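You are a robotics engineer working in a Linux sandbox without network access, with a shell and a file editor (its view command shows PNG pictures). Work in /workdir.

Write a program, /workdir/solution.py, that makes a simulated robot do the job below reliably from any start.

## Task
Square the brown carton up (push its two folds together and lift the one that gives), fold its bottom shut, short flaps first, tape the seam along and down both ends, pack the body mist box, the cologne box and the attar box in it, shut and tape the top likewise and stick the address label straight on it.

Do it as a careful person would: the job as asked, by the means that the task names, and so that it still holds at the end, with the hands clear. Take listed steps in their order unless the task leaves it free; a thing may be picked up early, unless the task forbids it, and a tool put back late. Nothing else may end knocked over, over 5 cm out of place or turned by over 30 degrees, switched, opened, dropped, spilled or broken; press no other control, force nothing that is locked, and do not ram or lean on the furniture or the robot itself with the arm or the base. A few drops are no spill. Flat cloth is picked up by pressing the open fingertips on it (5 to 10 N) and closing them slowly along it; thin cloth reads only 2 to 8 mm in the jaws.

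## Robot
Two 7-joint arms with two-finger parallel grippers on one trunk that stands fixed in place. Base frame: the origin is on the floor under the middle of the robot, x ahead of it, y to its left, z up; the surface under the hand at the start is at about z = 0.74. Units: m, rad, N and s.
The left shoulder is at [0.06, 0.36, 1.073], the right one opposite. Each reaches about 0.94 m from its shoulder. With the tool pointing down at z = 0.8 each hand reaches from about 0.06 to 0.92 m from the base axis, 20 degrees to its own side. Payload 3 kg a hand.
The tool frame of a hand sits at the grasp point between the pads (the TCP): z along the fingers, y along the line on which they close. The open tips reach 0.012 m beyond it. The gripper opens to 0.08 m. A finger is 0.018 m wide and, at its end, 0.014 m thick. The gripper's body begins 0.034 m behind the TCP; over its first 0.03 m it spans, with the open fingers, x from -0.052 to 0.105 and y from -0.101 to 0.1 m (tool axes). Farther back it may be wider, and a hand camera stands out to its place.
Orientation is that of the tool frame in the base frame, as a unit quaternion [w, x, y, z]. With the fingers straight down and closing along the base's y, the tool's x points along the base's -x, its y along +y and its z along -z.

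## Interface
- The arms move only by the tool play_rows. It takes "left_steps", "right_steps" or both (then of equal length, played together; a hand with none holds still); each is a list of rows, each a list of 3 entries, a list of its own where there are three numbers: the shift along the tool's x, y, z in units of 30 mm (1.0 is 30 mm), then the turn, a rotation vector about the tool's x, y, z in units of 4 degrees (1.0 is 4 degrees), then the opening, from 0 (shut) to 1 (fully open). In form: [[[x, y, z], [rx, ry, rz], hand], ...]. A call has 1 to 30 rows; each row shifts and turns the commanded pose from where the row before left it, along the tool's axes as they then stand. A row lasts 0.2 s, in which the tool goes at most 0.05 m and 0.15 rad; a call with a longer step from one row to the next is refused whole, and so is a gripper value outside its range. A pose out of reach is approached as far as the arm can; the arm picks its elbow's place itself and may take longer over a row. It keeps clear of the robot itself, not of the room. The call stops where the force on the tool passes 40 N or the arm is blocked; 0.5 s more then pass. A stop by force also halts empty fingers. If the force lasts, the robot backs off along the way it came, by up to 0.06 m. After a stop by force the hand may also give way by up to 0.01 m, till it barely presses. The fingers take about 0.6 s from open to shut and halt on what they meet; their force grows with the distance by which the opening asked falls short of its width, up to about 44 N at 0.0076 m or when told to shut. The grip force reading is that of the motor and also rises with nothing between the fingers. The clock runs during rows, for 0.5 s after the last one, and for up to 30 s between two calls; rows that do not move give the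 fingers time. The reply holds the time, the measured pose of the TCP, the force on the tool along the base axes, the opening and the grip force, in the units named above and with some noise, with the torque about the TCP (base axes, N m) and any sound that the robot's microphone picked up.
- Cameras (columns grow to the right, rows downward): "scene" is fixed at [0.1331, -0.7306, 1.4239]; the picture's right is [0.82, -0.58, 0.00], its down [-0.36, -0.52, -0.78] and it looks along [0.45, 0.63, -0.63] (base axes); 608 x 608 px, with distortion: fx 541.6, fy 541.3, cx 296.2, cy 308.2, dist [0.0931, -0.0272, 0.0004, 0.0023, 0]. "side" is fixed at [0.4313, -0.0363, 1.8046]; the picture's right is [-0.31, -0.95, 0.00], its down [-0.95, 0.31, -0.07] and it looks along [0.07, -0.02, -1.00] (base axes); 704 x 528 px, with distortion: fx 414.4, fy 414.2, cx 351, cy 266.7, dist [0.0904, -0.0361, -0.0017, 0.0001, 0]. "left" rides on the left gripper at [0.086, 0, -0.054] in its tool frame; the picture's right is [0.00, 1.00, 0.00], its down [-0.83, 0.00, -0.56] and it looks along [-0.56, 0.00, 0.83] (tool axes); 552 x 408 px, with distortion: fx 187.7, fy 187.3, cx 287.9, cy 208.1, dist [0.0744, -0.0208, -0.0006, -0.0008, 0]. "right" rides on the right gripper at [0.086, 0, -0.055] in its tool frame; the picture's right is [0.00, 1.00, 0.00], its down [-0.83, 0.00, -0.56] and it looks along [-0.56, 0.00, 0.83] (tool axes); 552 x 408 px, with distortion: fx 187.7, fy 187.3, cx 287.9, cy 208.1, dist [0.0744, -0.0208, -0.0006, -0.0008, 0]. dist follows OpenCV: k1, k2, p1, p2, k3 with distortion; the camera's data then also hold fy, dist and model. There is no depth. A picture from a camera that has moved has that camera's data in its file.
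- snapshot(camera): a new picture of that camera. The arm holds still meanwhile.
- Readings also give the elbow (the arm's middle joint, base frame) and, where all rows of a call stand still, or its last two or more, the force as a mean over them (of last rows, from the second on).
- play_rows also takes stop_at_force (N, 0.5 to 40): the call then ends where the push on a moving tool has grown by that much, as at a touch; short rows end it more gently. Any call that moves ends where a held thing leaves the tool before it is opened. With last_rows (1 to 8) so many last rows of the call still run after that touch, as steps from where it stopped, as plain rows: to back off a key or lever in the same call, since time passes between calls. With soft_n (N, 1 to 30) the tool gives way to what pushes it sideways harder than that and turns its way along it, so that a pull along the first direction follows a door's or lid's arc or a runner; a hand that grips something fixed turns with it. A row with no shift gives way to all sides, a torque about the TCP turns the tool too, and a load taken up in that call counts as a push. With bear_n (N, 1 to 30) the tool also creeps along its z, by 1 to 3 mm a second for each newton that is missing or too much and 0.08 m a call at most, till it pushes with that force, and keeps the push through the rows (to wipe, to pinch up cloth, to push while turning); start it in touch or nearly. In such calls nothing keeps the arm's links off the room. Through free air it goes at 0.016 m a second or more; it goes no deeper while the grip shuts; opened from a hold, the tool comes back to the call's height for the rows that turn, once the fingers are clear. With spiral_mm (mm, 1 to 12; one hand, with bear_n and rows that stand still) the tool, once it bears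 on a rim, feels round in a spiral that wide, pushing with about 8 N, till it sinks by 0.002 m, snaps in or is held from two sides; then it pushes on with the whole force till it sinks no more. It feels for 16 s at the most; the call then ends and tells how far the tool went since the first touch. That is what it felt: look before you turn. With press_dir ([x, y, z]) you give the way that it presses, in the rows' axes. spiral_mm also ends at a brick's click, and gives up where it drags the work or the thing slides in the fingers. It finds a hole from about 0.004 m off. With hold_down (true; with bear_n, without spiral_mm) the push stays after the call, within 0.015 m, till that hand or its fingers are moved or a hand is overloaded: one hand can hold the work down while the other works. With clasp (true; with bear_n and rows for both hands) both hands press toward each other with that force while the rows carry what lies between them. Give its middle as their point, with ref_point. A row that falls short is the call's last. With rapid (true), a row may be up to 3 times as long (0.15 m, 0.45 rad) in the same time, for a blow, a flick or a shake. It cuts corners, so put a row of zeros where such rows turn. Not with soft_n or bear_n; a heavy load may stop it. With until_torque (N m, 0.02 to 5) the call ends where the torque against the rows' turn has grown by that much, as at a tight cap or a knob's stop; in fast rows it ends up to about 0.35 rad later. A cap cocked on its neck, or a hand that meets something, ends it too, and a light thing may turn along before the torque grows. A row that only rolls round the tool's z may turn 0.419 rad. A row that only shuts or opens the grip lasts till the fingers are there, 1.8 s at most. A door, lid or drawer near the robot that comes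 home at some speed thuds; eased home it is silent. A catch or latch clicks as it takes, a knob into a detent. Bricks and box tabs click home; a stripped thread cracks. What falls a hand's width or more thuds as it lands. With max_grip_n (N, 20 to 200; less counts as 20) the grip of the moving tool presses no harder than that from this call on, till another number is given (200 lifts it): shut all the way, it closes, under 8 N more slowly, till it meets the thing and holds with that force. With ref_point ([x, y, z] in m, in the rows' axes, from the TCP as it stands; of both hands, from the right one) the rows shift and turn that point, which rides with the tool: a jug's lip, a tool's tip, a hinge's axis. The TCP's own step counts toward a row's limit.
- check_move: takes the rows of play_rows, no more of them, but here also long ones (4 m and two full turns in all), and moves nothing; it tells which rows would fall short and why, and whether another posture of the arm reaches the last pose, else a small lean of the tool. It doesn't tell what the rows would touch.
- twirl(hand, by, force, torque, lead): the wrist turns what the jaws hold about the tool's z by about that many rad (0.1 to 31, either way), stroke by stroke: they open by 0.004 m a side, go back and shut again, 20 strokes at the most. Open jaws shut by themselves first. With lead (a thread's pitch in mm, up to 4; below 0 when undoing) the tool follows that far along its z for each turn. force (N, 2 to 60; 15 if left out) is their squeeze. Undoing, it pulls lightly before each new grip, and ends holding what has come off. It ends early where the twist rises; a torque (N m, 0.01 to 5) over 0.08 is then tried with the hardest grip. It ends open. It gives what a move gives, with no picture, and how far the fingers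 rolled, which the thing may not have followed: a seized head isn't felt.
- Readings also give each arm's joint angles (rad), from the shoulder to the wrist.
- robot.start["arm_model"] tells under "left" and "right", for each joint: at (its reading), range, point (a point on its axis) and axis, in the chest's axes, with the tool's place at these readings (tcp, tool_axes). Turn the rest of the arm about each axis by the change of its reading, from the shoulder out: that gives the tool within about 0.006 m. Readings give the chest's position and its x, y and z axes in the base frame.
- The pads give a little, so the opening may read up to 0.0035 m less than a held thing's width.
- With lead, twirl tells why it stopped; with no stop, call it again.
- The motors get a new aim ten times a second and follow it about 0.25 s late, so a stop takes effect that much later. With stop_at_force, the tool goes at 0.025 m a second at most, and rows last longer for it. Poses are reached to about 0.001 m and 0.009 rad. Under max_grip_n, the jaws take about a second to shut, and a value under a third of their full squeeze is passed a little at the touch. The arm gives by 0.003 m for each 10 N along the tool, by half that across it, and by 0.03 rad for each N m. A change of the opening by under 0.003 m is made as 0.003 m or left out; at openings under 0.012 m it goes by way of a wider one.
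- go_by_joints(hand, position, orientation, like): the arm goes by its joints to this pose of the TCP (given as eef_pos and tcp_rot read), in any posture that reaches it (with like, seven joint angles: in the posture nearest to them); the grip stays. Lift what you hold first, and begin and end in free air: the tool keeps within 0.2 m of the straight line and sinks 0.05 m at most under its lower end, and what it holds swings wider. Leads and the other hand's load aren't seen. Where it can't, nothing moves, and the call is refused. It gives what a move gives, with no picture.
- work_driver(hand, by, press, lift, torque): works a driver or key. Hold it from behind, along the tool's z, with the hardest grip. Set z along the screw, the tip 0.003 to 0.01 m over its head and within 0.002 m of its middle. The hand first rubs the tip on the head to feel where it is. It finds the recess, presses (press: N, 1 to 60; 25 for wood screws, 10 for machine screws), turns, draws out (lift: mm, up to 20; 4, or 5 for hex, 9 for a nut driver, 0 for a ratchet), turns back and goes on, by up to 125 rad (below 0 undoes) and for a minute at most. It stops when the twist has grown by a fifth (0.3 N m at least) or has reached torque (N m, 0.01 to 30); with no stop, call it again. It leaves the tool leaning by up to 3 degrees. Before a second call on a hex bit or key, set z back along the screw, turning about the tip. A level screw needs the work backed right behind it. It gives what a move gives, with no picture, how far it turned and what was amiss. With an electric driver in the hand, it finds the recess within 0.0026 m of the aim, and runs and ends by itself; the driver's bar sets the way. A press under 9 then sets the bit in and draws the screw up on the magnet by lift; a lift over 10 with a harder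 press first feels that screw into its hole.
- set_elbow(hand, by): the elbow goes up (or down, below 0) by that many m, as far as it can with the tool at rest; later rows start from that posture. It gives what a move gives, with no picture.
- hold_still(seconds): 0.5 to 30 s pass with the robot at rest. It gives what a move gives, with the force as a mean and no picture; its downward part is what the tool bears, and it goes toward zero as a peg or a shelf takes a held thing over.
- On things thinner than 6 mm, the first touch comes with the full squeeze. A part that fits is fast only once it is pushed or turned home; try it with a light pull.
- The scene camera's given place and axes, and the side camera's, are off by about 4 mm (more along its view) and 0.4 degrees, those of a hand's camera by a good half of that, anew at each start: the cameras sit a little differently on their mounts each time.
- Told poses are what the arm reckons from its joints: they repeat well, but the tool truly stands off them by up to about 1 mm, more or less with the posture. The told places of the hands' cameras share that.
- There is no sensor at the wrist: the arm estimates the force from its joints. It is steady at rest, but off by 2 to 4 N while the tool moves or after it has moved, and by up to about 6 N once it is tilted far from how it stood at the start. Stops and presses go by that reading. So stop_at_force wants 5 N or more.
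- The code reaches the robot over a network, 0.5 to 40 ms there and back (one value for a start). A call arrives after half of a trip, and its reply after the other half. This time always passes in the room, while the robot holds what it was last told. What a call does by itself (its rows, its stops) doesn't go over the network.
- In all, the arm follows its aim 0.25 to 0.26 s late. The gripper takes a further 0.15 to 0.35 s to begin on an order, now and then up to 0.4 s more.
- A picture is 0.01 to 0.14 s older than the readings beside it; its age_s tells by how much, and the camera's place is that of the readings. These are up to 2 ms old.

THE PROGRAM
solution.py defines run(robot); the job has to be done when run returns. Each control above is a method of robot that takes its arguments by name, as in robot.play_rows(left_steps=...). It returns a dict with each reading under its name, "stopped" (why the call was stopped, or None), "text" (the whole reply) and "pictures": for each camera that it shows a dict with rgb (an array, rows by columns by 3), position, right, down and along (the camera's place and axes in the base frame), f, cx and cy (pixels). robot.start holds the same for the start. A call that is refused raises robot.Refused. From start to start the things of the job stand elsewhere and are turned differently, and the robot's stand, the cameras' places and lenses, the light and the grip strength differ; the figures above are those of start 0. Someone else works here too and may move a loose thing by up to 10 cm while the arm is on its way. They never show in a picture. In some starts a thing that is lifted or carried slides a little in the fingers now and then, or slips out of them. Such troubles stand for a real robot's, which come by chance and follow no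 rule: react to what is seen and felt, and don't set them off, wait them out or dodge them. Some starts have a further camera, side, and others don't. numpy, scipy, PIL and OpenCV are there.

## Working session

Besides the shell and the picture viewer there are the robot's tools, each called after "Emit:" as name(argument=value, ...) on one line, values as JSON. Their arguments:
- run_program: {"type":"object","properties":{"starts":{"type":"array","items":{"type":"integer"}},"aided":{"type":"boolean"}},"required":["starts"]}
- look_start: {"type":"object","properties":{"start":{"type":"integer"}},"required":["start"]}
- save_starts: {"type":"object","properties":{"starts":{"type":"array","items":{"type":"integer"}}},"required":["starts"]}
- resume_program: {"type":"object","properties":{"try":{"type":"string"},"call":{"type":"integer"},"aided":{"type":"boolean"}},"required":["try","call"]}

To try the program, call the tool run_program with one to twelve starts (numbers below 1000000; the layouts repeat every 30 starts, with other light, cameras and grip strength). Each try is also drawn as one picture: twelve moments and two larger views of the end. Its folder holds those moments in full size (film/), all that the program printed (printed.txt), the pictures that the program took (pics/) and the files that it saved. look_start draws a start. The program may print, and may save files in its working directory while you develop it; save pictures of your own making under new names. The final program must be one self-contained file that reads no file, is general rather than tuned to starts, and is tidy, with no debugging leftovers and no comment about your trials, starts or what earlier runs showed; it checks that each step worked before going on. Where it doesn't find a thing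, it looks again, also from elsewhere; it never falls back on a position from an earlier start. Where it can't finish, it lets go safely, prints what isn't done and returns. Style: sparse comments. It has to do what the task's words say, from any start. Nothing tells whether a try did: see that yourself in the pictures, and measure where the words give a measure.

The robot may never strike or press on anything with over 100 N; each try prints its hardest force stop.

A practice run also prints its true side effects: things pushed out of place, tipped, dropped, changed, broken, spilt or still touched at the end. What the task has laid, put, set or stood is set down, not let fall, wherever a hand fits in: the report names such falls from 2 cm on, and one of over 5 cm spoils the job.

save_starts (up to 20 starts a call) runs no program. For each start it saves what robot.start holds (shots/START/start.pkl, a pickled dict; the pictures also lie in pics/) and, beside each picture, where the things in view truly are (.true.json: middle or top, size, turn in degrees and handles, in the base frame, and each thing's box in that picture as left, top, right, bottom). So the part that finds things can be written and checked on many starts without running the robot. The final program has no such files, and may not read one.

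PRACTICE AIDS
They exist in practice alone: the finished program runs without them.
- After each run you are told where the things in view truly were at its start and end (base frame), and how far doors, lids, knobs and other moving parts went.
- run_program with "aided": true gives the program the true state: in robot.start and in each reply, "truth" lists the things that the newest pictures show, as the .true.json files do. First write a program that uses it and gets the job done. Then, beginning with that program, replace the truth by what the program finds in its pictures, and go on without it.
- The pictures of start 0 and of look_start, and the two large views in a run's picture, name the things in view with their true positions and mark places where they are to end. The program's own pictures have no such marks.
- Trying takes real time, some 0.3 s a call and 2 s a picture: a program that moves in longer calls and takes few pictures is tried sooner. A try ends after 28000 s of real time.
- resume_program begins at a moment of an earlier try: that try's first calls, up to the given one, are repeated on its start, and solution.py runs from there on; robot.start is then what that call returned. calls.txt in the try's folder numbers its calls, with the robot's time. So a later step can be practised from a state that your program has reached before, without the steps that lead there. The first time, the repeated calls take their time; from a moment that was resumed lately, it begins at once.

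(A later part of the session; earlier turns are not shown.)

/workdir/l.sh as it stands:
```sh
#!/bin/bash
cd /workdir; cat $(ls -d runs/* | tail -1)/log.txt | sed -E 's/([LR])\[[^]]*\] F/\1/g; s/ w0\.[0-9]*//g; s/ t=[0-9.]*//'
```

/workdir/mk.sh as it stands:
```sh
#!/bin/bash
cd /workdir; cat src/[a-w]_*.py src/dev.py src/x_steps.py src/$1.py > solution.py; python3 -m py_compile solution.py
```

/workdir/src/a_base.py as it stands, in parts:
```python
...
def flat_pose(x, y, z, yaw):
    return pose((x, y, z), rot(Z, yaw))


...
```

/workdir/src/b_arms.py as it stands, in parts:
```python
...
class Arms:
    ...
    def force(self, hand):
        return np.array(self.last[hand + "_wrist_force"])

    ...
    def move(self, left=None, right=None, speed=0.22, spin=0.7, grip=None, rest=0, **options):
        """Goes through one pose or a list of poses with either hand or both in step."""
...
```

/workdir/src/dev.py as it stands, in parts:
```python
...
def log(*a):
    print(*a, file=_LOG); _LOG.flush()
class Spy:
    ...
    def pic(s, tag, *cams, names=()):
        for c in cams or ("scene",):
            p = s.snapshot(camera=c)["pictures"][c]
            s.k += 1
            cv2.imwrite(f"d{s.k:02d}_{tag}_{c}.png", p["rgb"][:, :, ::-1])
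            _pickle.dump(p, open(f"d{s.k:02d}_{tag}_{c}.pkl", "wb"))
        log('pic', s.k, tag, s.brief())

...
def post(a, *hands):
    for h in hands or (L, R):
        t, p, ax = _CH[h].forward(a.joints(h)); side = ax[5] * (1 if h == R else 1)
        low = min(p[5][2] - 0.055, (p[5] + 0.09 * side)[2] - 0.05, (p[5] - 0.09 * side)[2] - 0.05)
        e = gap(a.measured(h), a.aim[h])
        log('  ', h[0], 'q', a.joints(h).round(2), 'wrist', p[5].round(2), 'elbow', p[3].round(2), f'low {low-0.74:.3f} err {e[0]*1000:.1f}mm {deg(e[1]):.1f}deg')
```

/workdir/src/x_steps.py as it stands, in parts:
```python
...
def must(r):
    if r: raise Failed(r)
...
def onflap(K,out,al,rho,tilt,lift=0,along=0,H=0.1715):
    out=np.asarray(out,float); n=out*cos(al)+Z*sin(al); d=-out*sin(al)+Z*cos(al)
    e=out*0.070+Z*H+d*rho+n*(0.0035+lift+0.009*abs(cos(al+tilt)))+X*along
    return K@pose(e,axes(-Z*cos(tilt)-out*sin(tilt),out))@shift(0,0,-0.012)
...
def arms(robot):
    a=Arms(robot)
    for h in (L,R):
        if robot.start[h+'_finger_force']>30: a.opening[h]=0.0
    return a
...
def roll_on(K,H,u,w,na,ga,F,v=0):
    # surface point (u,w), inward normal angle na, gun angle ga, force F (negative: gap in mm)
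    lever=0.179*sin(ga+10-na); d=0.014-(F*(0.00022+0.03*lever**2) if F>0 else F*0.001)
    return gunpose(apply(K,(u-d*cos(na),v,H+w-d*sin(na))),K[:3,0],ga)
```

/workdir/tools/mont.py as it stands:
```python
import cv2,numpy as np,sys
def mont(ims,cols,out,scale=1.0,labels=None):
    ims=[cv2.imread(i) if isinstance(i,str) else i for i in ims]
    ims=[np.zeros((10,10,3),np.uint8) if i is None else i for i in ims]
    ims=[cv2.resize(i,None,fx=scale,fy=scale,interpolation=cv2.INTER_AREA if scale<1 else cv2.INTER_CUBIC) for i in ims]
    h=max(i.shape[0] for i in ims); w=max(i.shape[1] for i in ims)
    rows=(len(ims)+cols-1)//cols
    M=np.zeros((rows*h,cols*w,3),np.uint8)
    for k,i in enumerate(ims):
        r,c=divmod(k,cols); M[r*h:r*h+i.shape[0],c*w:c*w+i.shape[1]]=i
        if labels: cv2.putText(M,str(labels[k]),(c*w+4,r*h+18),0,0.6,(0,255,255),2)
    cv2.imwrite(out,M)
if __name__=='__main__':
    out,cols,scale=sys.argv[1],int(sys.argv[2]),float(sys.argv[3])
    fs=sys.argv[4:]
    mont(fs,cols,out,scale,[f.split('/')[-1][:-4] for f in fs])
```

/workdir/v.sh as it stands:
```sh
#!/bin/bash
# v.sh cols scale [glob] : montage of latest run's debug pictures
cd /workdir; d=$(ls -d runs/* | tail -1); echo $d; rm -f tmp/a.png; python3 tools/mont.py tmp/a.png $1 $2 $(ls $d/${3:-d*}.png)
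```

View /workdir/tmp/a.png

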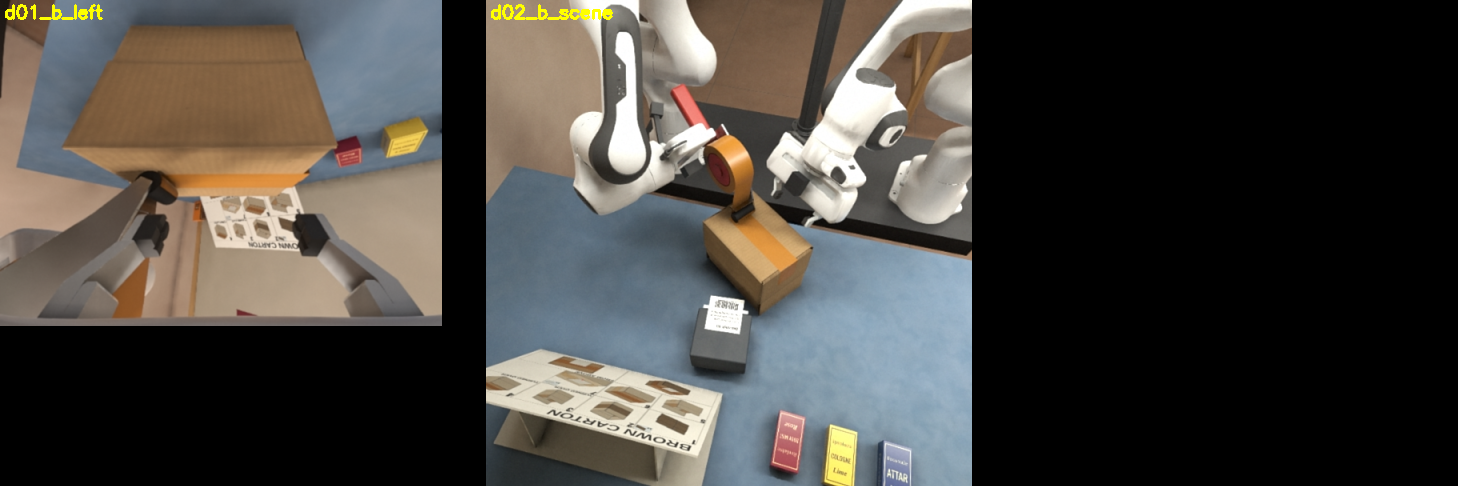

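```bash
cd /workdir
cat > src/x1.py <<'E'
def run(robot):
    robot=Spy(robot); a=arms(robot); K=flat_pose(0.394,-0.049,0.74,-127.5); post(a)
    g=lambda *p,v=-0.005: roll_on(K,0.175,*p,v=v)
    B=lambda d: onflap(K,-Y,90,0.025,30,d,-0.02)
    must(a.move(B(0.008),speed=0.04,rest=2))
    log(a.move(a.aim[L],rest=5,bear_n=18,hold_down=True,press_dir=(-a.aim[L][2,:3]).tolist())); log(a.last['text'].split('\n')[-3:]); post(a,L)
    for u,w,na in ((0.102,0,-90),(0.102,0,-135),(0.102,0,-180),(0.102,-0.03,-180),(0.102,-0.055,-180)): must(a.move(None,g(u,w,na,-142,7),speed=0.03,rest=2))
    robot.pic('c','scene'); post(a)
    for ga in (-135,-130,-125,-120): must(a.move(None,g(0.102,-0.055,-180,ga,5),speed=0.03,spin=0.1,rest=2))
    for f in (-3,-10,-40): must(a.move(None,g(0.102,-0.055,-180,-120,f),speed=0.03,rest=2))
    log(a.force(L))
    must(a.move(B(0.08),speed=0.04,rest=2)); post(a,L)
    robot.pic('d','scene','left','side')
E
./mk.sh x1; sed -n 127,130p runs/027_start12/calls.txt
```

```text
127 225.9 s play_rows
128 229.0 s play_rows
129 229.0 s snapshot
130 229.1 s snapshot
```

Emit:
resume_program(try="027_start12", call=128, aided=true)

```text
start 12: the program ran to its end; ended at 258 s after 19 calls; force stops 0; side effects: wk gun is still touched; picture: runs/028_start12/film.png
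truly, at the start (base frame, m): brown carton middle [0.358, -0.123, 0.742], turned -92.0 degrees; body mist box middle [0.31, 0.092, 0.758], turned -124.0 degrees; brown carton inside top [0.313, -0.121, 0.813], turned -92.0 degrees; cologne box middle [0.472, 0.125, 0.758], turned -6.0 degrees; attar box middle [0.6, 0.212, 0.758], turned 97.0 degrees; address label middle [0.556, -0.081, 0.815], turned -84.0 degrees; carton leaflet middle [0.803, -0.255, 0.873], turned -89.0 degrees; brown carton back top flap middle [0.438, -0.266, 0.751], turned to 0.0 degrees (shut 90.0, open 0.0); red tape gun middle [0.492, -0.5, 0.769], turned -6.0 degrees; label feeder middle [0.599, -0.076, 0.777], turned -84.0 degrees; brown carton back wall middle [0.352, -0.262, 0.751], turned to 178.0 degrees (shut 90.0, open 0.0); brown carton front top flap middle [0.444, -0.126, 0.742], turned to 0.0 degrees (shut 90.0, open 0.0); brown carton left top flap middle [0.441, -0.096, 0.748], turned to 0.0 degrees (shut 90.0, open 0.0); brown carton left wall middle [0.359, -0.092, 0.748], turned to 2.0 degrees (shut 90.0, open 0.0); brown carton back bottom flap middle [0.266, -0.259, 0.751], turned to 0.0 degrees (shut 90.0, open 0.0)
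truly, at the end (base frame, m): brown carton middle [0.341, -0.008, 0.861], turned -127.0 degrees; body mist box middle [0.76, 0.1, 0.758], turned -90.0 degrees; brown carton inside top [0.398, -0.051, 0.906], turned -127.0 degrees; cologne box middle [0.76, 0.199, 0.758], turned 90.0 degrees; attar box middle [0.76, 0.3, 0.758], turned 90.0 degrees; address label middle [0.556, -0.081, 0.815], turned -84.0 degrees; red tape gun middle [0.277, -0.192, 1.003], turned 53.0 degrees; brown carton front bottom flap middle [0.369, -0.029, 0.912], turned to 90.3 degrees (shut 90.0, open 0.0); brown carton left bottom flap middle [0.437, 0.002, 0.908], turned to 90.0 degrees (shut 90.0, open 0.0); brown carton back bottom flap middle [0.426, -0.074, 0.912], turned to 90.3 degrees (shut 90.0, open 0.0); brown carton right bottom flap middle [0.358, -0.105, 0.908], turned to 90.0 degrees (shut 90.0, open 0.0); brown carton left wall middle [0.459, 0.03, 0.861], turned to 89.2 degrees (shut 90.0, open 0.0); brown carton back wall middle [0.455, -0.095, 0.861], turned to 90.8 degrees (shut 90.0, open 0.0); brown carton right wall middle [0.337, -0.133, 0.861], turned to 89.2 degrees (shut 90.0, open 0.0); brown carton front top flap middle [0.34, -0.007, 0.775], turned to -0.5 degrees (shut 90.0, open 0.0); brown carton left top flap middle [0.459, 0.03, 0.779], turned to -0.0 degrees (shut 90.0, open 0.0)
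truly, parts that move: brown carton back top flap turns from 90 (shut) to 0 (open) degrees: 0 at the start, 0 to 0 on the way, 0 at the end; brown carton back wall turns from 90 (shut) to 0 (open) degrees: 178 at the start, 90.8 to 178 on the way, 90.8 at the end; brown carton front top flap turns from 90 (shut) to 0 (open) degrees: 0 at the start, -0.7 to 2.1 on the way, -0.5 at the end; brown carton left top flap turns from 90 (shut) to 0 (open) degrees: 0 at the start, 0 to 0 on the way, -0 at the end; brown carton left wall turns from 90 (shut) to 0 (open) degrees: 2 at the start, 2 to 89.2 on the way, 89.2 at the end; brown carton back bottom flap turns from 90 (shut) to 0 (open) degrees: 0 at the start, 0 to 90.3 on the way, 90.3 at the end; brown carton right bottom flap turns from 90 (shut) to 0 (open) degrees: 90 at the start, 90 to 90 on the way, 90 at the end; brown carton front bottom flap turns from 90 (shut) to 0 (open) degrees: 90.3 at the start, 90.3 to 90.4 on the way, 90.3 at the end
```

```bash
cd /workdir; ./l.sh | sed 's/gun=[^ ]*//' && ./v.sh 2 0.9
```

```text
   l q [ 0.3  -0.28  0.68  2.83  0.22  0.03  0.13] wrist [0.21 0.13 1.11] elbow [0.02 0.32 1.39] low 0.314 err 0.0mm 0.0deg
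   r q [-0.11 -0.05  0.14  2.57  0.78  2.05 -0.54] wrist [ 0.42 -0.35  1.13] elbow [ 0.13 -0.36  1.39] low 0.303 err 0.0mm 0.0deg
#1 L[-0.6,0.3,0.4] 
#2 L[1.3,2.7,14.1] | carton=[0.34,-0.008,0.861]y-127t90 ft=-0
None
["left joints allow a turn about the tool's z of: [5.061, -2.967]", 'chest position: [-0.0002, -0.0001, 1.0729]', 'chest axes: [[1.0, 0.0, 0.0002], [0.0, 1.0, -0.0001], [-0.0002, 0.0001, 1.0]]']
   l q [-0.56 -0.15  1.48  2.77 -0.02 -0.13  0.31] wrist [0.24 0.13 1.06] elbow [0.07 0.27 1.39] low 0.261 err 9.8mm 0.4deg
#3 R[0.2,0.5,4.7] heard: rip |  ft=-1
#4 R[1.1,1.9,-3.2] | carton=[0.34,-0.008,0.861]y-127t91 
#5 R[-1.3,0.0,-1.9] | carton=[0.34,-0.008,0.861]y-127t90  ft=-0
#6 R[-0.3,1.4,-2.8] | 
#7 R[-0.1,1.3,-2.5] | 
pic 1 c 
   l q [-0.57 -0.15  1.48  2.77 -0.02 -0.13  0.31] wrist [0.24 0.13 1.06] elbow [0.07 0.27 1.39] low 0.261 err 9.9mm 0.4deg
   r q [-0.14  0.04  0.1   2.64  0.66  1.94 -0.6 ] wrist [ 0.4  -0.37  1.08] elbow [ 0.15 -0.37  1.39] low 0.263 err 1.4mm 2.0deg
#9 R[-0.7,1.9,-3.2] | 
#10 R[-1.6,-0.4,-3.9] heard: snap | 
#11 R[-5.6,-8.5,4.5] | 
#12 R[-10.1,-13.9,14.1] | carton=[0.34,-0.007,0.861]y-127t90 
#13 R[-0.8,1.4,-1.6] | carton=[0.341,-0.007,0.861]y-127t90 
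#14 R[0.2,2.4,-3.4] | 
#15 R[0.1,2.6,-1.2] | 
[ 1.4  5.1 18.7]
#16 L[-1.0,0.6,-1.6] | carton=[0.341,-0.008,0.861]y-127t90
   l q [ 0.25 -0.29  0.7   2.76  0.22  0.11  0.11] wrist [0.23 0.11 1.13] elbow [0.02 0.32 1.39] low 0.336 err 14.1mm 0.2deg
pic 4 d 
runs/028_start12
```

View /workdir/tmp/a.png

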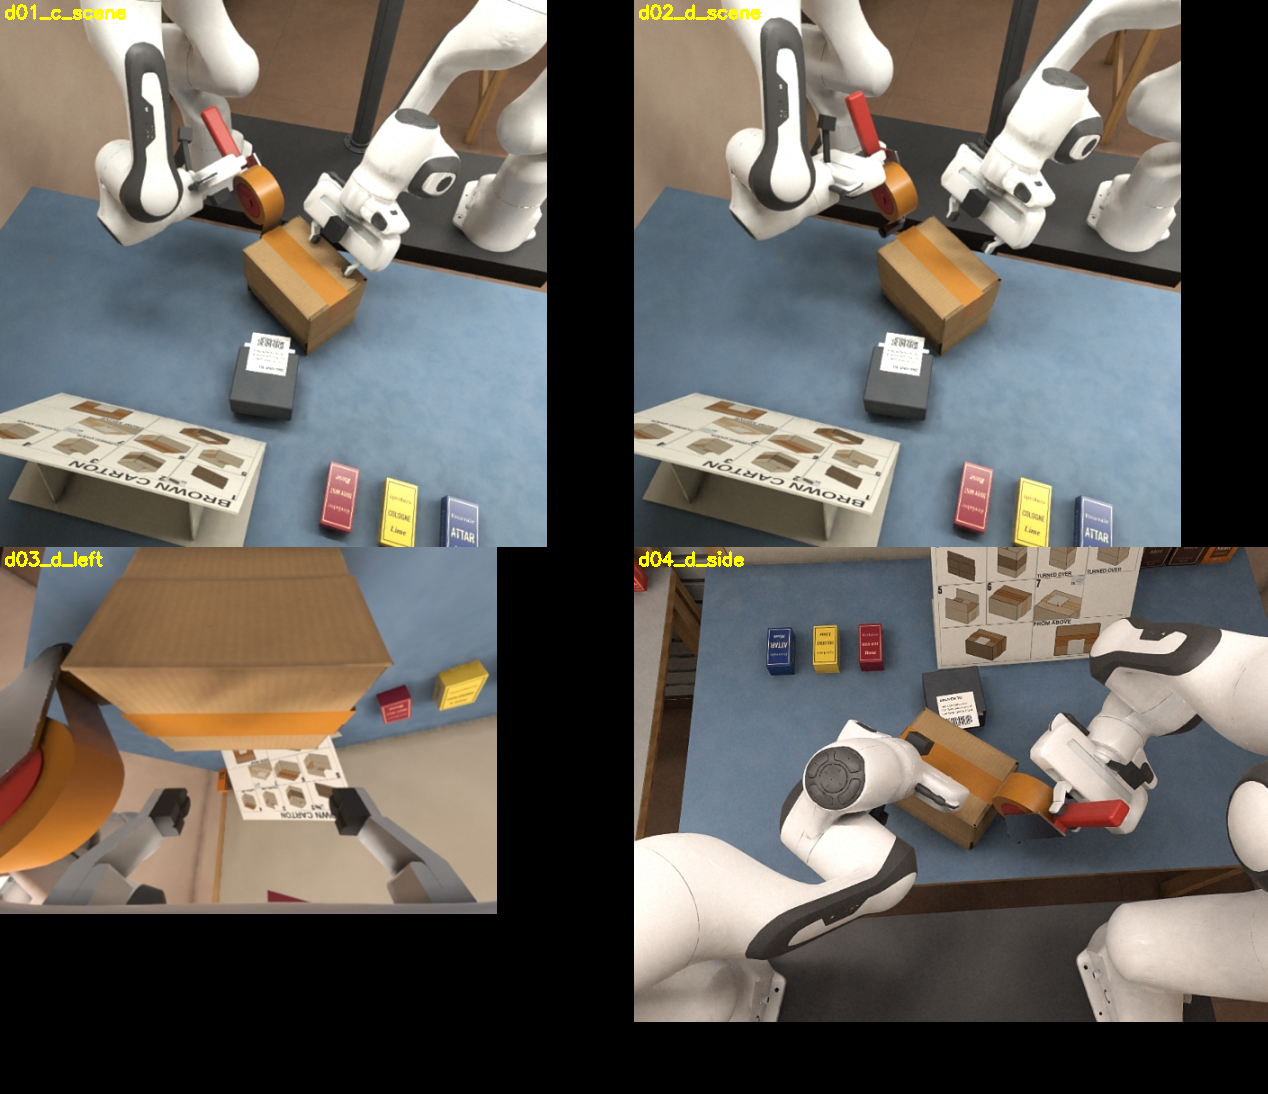

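```bash
cd /workdir; ls; wc -l src/*.py tools/*.py
```

```text
__pycache__
dry.sh
l.sh
mk.sh
pics
py.sh
runs
shots
solution.py
src
start0
tmp
tools
v.sh
  103 src/a_base.py
   84 src/b_arms.py
   57 src/c_cam.py
   48 src/d_kin.py
   71 src/dev.py
   38 src/x0.py
   13 src/x1.py
   29 src/x_erect.py
   70 src/x_steps.py
   88 tools/dry.py
   18 tools/lib.py
   16 tools/mont.py
    7 tools/truth.py
  642 total
```

```bash
cd /workdir; cat src/a_base.py src/b_arms.py src/c_cam.py src/d_kin.py
```

```text
import math

import cv2
import numpy as np
from scipy import ndimage, optimize
from scipy.spatial.transform import Rotation

L, R = "left", "right"
SIDE = {L: 1, R: -1}
X, Y, Z = np.eye(3)
rad, deg = math.radians, math.degrees


class Failed(Exception):
    pass


# ---------------------------------------------------------------- geometry

def vec(*a):
    return np.array(a, float)


def unit(v):
    v = np.asarray(v, float)
    return v / np.linalg.norm(v)


def wrap(a, period=360.0):
    return (a + period / 2) % period - period / 2


def rot(axis, degrees):
    return Rotation.from_rotvec(unit(axis) * rad(degrees)).as_matrix()


def pose(p=(0, 0, 0), r=None):
    t = np.eye(4)
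    t[:3, 3] = p
    if r is not None:
        t[:3, :3] = r
    return t


def shift(x=0.0, y=0.0, z=0.0):
    return pose((x, y, z))


def turn(axis, degrees, about=(0, 0, 0)):
    r = rot(axis, degrees)
    return pose(np.asarray(about, float) - r @ np.asarray(about, float), r)


def flat_pose(x, y, z, yaw):
    return pose((x, y, z), rot(Z, yaw))


def inv(t):
    return pose(-t[:3, :3].T @ t[:3, 3], t[:3, :3].T)


def apply(t, p):
    return np.asarray(p, float) @ t[:3, :3].T + t[:3, 3]


def yaw_of(t):
    return deg(math.atan2(t[1, 0], t[0, 0]))


def axes(z, x):
    z = unit(z)
    x = unit(np.asarray(x, float) - np.dot(x, z) * z)
    return np.column_stack([x, np.cross(z, x), z])


def turn_between(a, b):
    return Rotation.from_matrix(a[:3, :3].T @ b[:3, :3]).as_rotvec()


def blend(a, b, f):
    r = a[:3, :3] @ Rotation.from_rotvec(turn_between(a, b) * f).as_matrix()
    return pose(a[:3, 3] + (b[:3, 3] - a[:3, 3]) * f, r)


def gap(a, b):
    return np.linalg.norm(a[:3, 3] - b[:3, 3]), np.linalg.norm(turn_between(a, b))


def down(yaw):
    """Fingers down; at yaw 0 the camera is on the robot's side of them."""
    return rot(Z, yaw) @ axes(-Z, -X)


def leaning(about_x, about_y, yaw):
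    return Rotation.from_rotvec(np.radians([about_x, about_y, 0])).as_matrix() @ down(yaw)


def lean_and_yaw(t, near):
    axis = np.cross(-Z, t[:3, 2])
    size = np.linalg.norm(axis)
    lean = axis[:2] / max(size, 1e-9) * deg(math.atan2(size, -t[2, 2]))
    upright = (leaning(*lean, 0) @ down(0).T).T @ t[:3, :3]
    return lean, near + wrap(yaw_of(upright) + 180 - near)


# ---------------------------------------------------------------- arms

class Arms:
    """Turns poses in the base frame into rows and keeps track of what was commanded."""

    def __init__(self, robot):
        self.robot = robot
        self.last = robot.start
        self.aim = {h: self.measured(h) for h in (L, R)}
        self.opening = {h: min(1.0, self.width(h) / 0.08) for h in (L, R)}

    def measured(self, hand):
        w, x, y, z = self.last[hand + "_tcp_rot"]
        return pose(self.last[hand + "_eef_pos"], Rotation.from_quat([x, y, z, w]).as_matrix())

    def width(self, hand):
        return self.last[hand + "_grip_width"]

    def force(self, hand):
        return np.array(self.last[hand + "_wrist_force"])

    def joints(self, hand):
        return np.array(self.last[hand + "_joint angles"])

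    def play(self, steps, **options):
        """steps: for each hand a list of (pose, opening), one for each row. Returns why it stopped."""
        count = len(next(iter(steps.values())))
        size = math.ceil(count / math.ceil(count / 30))
        for first in range(0, count, size):
            rows = {}
            for hand, path in steps.items():
                at, rows[hand + "_steps"] = self.aim[hand], []
                for t, opening in path[first:first + size]:
                    move = at[:3, :3].T @ (t[:3, 3] - at[:3, 3]) / 0.03
                    spin = np.degrees(turn_between(at, t)) / 4
                    rows[hand + "_steps"].append([move.tolist(), spin.tolist(), float(opening)])
                    at = t
                self.aim[hand], self.opening[hand] = at, opening
            self.last = self.robot.play_rows(**rows, **options)
            why = self.last["stopped"]
            if not why and any(d > 0.02 or a > 0.15 for d, a in (gap(self.aim[h], self.measured(h)) for h in steps)):
                why = "out of reach"
            if why:
                for hand in steps:
                    self.aim[hand] = self.measured(hand)
                return why
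        return None

    def move(self, left=None, right=None, speed=0.22, spin=0.7, grip=None, rest=0, **options):
        """Goes through one pose or a list of poses with either hand or both in step."""
        paths = {h: [p] if isinstance(p, np.ndarray) else list(p)
                 for h, p in ((L, left), (R, right)) if p is not None}
        opening = {h: (grip or {}).get(h, self.opening[h] * 0.08) / 0.08 for h in paths}
        at = {h: self.aim[h] for h in paths}
        steps = {h: [] for h in paths}
        for k in range(max(map(len, paths.values()))):
            to = {h: p[min(k, len(p) - 1)] for h, p in paths.items()}
            need = max(max(d / speed, a / spin) for d, a in (gap(at[h], to[h]) for h in paths))
            count = max(1, math.ceil(need / 0.2 - 1e-6))
            for h in paths:
                steps[h] += [(blend(at[h], to[h], (i + 1) / count), opening[h]) for i in range(count)]
            at = to
        for h in paths:
            steps[h] += steps[h][-1:] * rest
        return self.play(steps, **options)

    def travel(self, left=None, right=None, **options):
        """Like move, but turns each wrist the way round that keeps it within its range."""
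        paths = {}
        for hand, goal in ((L, left), (R, right)):
            if goal is not None:
                at = self.aim[hand]
                lean, yaw = lean_and_yaw(at, SIDE[hand] * deg(self.joints(hand)[6]))
                to_lean, to_yaw = lean_and_yaw(goal, SIDE[hand] * -50)
                paths[hand] = at[:3, 3], goal[:3, 3], np.append(lean, yaw), np.append(to_lean, to_yaw)
        count = max(1, max(math.ceil(np.linalg.norm(b - a) / 30) for _, _, a, b in paths.values()))
        return self.move(**{hand: [pose(p + (q - p) * f, leaning(*(a + (b - a) * f))) for f in np.arange(1, count + 1) / count]
                            for hand, (p, q, a, b) in paths.items()}, **options)

    def grip(self, hand, width, rows=4, **options):
        self.play({hand: [(self.aim[hand], width / 0.08)] * rows}, **options)
        return self.width(hand)


# ---------------------------------------------------------------- cameras

CAMERA_IN_TOOL = pose((0.086, 0, -0.054), axes((-0.562, 0, 0.827), Y))


class Picture:
    def __init__(self, data):
        self.rgb = np.asarray(data["rgb"])
        self.at = np.asarray(data["position"], float)
        self.axes = np.column_stack([data["right"], data["down"], data["along"]]).astype(float)
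        self.k = np.array([[data["f"], 0, data["cx"]], [0, data.get("fy", data["f"]), data["cy"]], [0, 0, 1.0]])
        self.dist = np.asarray(data.get("dist", np.zeros(5)), float)

    def project(self, points):
        """Pixels of points, and whether they lie in the picture."""
        q = (np.asarray(points, float) - self.at) @ self.axes
        depth = np.maximum(q[..., 2], 1e-4)
        x, y = q[..., 0] / depth, q[..., 1] / depth
        r2 = np.minimum(x * x + y * y, 9.0)
        k1, k2, p1, p2, k3 = self.dist
        gain = 1 + r2 * (k1 + r2 * (k2 + r2 * k3))
        u = self.k[0, 0] * (x * gain + 2 * p1 * x * y + p2 * (r2 + 2 * x * x)) + self.k[0, 2]
        v = self.k[1, 1] * (y * gain + p1 * (r2 + 2 * y * y) + 2 * p2 * x * y) + self.k[1, 2]
        rising = 1 + r2 * (3 * k1 + r2 * (5 * k2 + r2 * 7 * k3)) > 0.2
        rows, cols = self.rgb.shape[:2]
        inside = (q[..., 2] > 0.01) & rising & (r2 < 9) & (u >= 0) & (u <= cols - 1) & (v >= 0) & (v <= rows - 1)
        return np.stack([u, v], -1), inside

    def rays(self, pixels):
        criteria = (cv2.TERM_CRITERIA_COUNT, 30, 0)
        n = cv2.undistortPointsIter(np.asarray(pixels, float).reshape(-1, 1, 2), self.k, self.dist, None, None, criteria)
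        return np.column_stack([n[:, 0], np.ones(len(n))]) @ self.axes.T

    def on_plane(self, pixels, frame):
        """Where the pixels' rays meet the x-y plane of a frame, in that frame."""
        start, way = apply(inv(frame), self.at), self.rays(pixels) @ frame[:3, :3]
        return (start - way * (start[2] / way[:, 2:]))[:, :2]

    def sample(self, points, image=None):
        image = self.rgb if image is None else image
        pixels, inside = self.project(points)
        grid = np.where(inside[..., None], pixels, -9).astype(np.float32)
        values = cv2.remap(image, grid.reshape(-1, grid.shape[-2], 2), None, cv2.INTER_LINEAR)
        return values.reshape(inside.shape + image.shape[2:]), inside

    def plan(self, frame, xs, ys, image=None):
        """The picture as seen on the x-y plane of a frame: columns along xs, rows along ys."""
        gx, gy = np.meshgrid(xs, ys)
        return self.sample(apply(frame, np.stack([gx, gy, 0 * gx], -1)), image)


def viewing(eye, target, fingers):
    """The tool pose whose camera looks from eye at target, with the fingers on the given side."""
    along = unit(np.subtract(target, eye))
    return pose(eye, axes(along, np.cross(fingers, along))) @ inv(CAMERA_IN_TOOL)


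# ---------------------------------------------------------------- kinematics

EASY = vec(0.2, 0.0, 0.2, 2.2, 0.0, 1.2, -0.8)
EASE = vec(1, 1, 1, 0.5, 0.3, 0.5, 0.2)


class Chain:
    """One arm's joints, from the model that the robot tells."""

    def __init__(self, model, chest):
        self.at = np.array(model["at"])
        self.low, self.high = np.array(model["range"]).T
        self.points = np.array(model["point"]) + chest
        self.axes = np.array([unit(a) for a in model["axis"]])
        self.tool = pose(np.add(model["tcp"], chest), Rotation.from_matrix(np.array(model["tool_axes"]).T).as_matrix())

    def forward(self, joints):
        """The tool's pose, and each joint's point and axis."""
        turns = Rotation.from_rotvec(self.axes * (joints - self.at)[:, None]).as_matrix()
        r, p = np.eye(3), np.zeros(3)
        points, directions = np.empty((7, 3)), np.empty((7, 3))
        for i in range(7):
            points[i], directions[i] = r @ self.points[i] + p, r @ self.axes[i]
            r = r @ turns[i]
            p = points[i] - r @ self.points[i]
        return pose(p, r) @ self.tool, points, directions


    def follow(self, goal, joints, pull=0.0, steps=30):
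        """Joint angles for a pose, by least change; pull draws them toward a comfortable posture."""
        q = np.array(joints, float)
        for k in range(steps):
            t, points, directions = self.forward(q)
            error = np.append(goal[:3, 3] - t[:3, 3], t[:3, :3] @ turn_between(t, goal))
            size = np.linalg.norm(error)
            free = pull * (EASY - q) * EASE if k < steps - 5 else 0 * q
            if size < 1e-4 and not free.any():
                return q
            jacobian = np.vstack([np.cross(directions, t[:3, 3] - points).T, directions.T])
            inverse = jacobian.T @ np.linalg.inv(jacobian @ jacobian.T + 1e-5 * np.eye(6))
            step = inverse @ (error - jacobian @ free) + free
            q = np.clip(q + step / max(1.0, np.abs(step).max() / 0.4), self.low, self.high)
        return None

    def margin(self, joints):
        return np.minimum(joints - self.low, self.high - joints).min()
```

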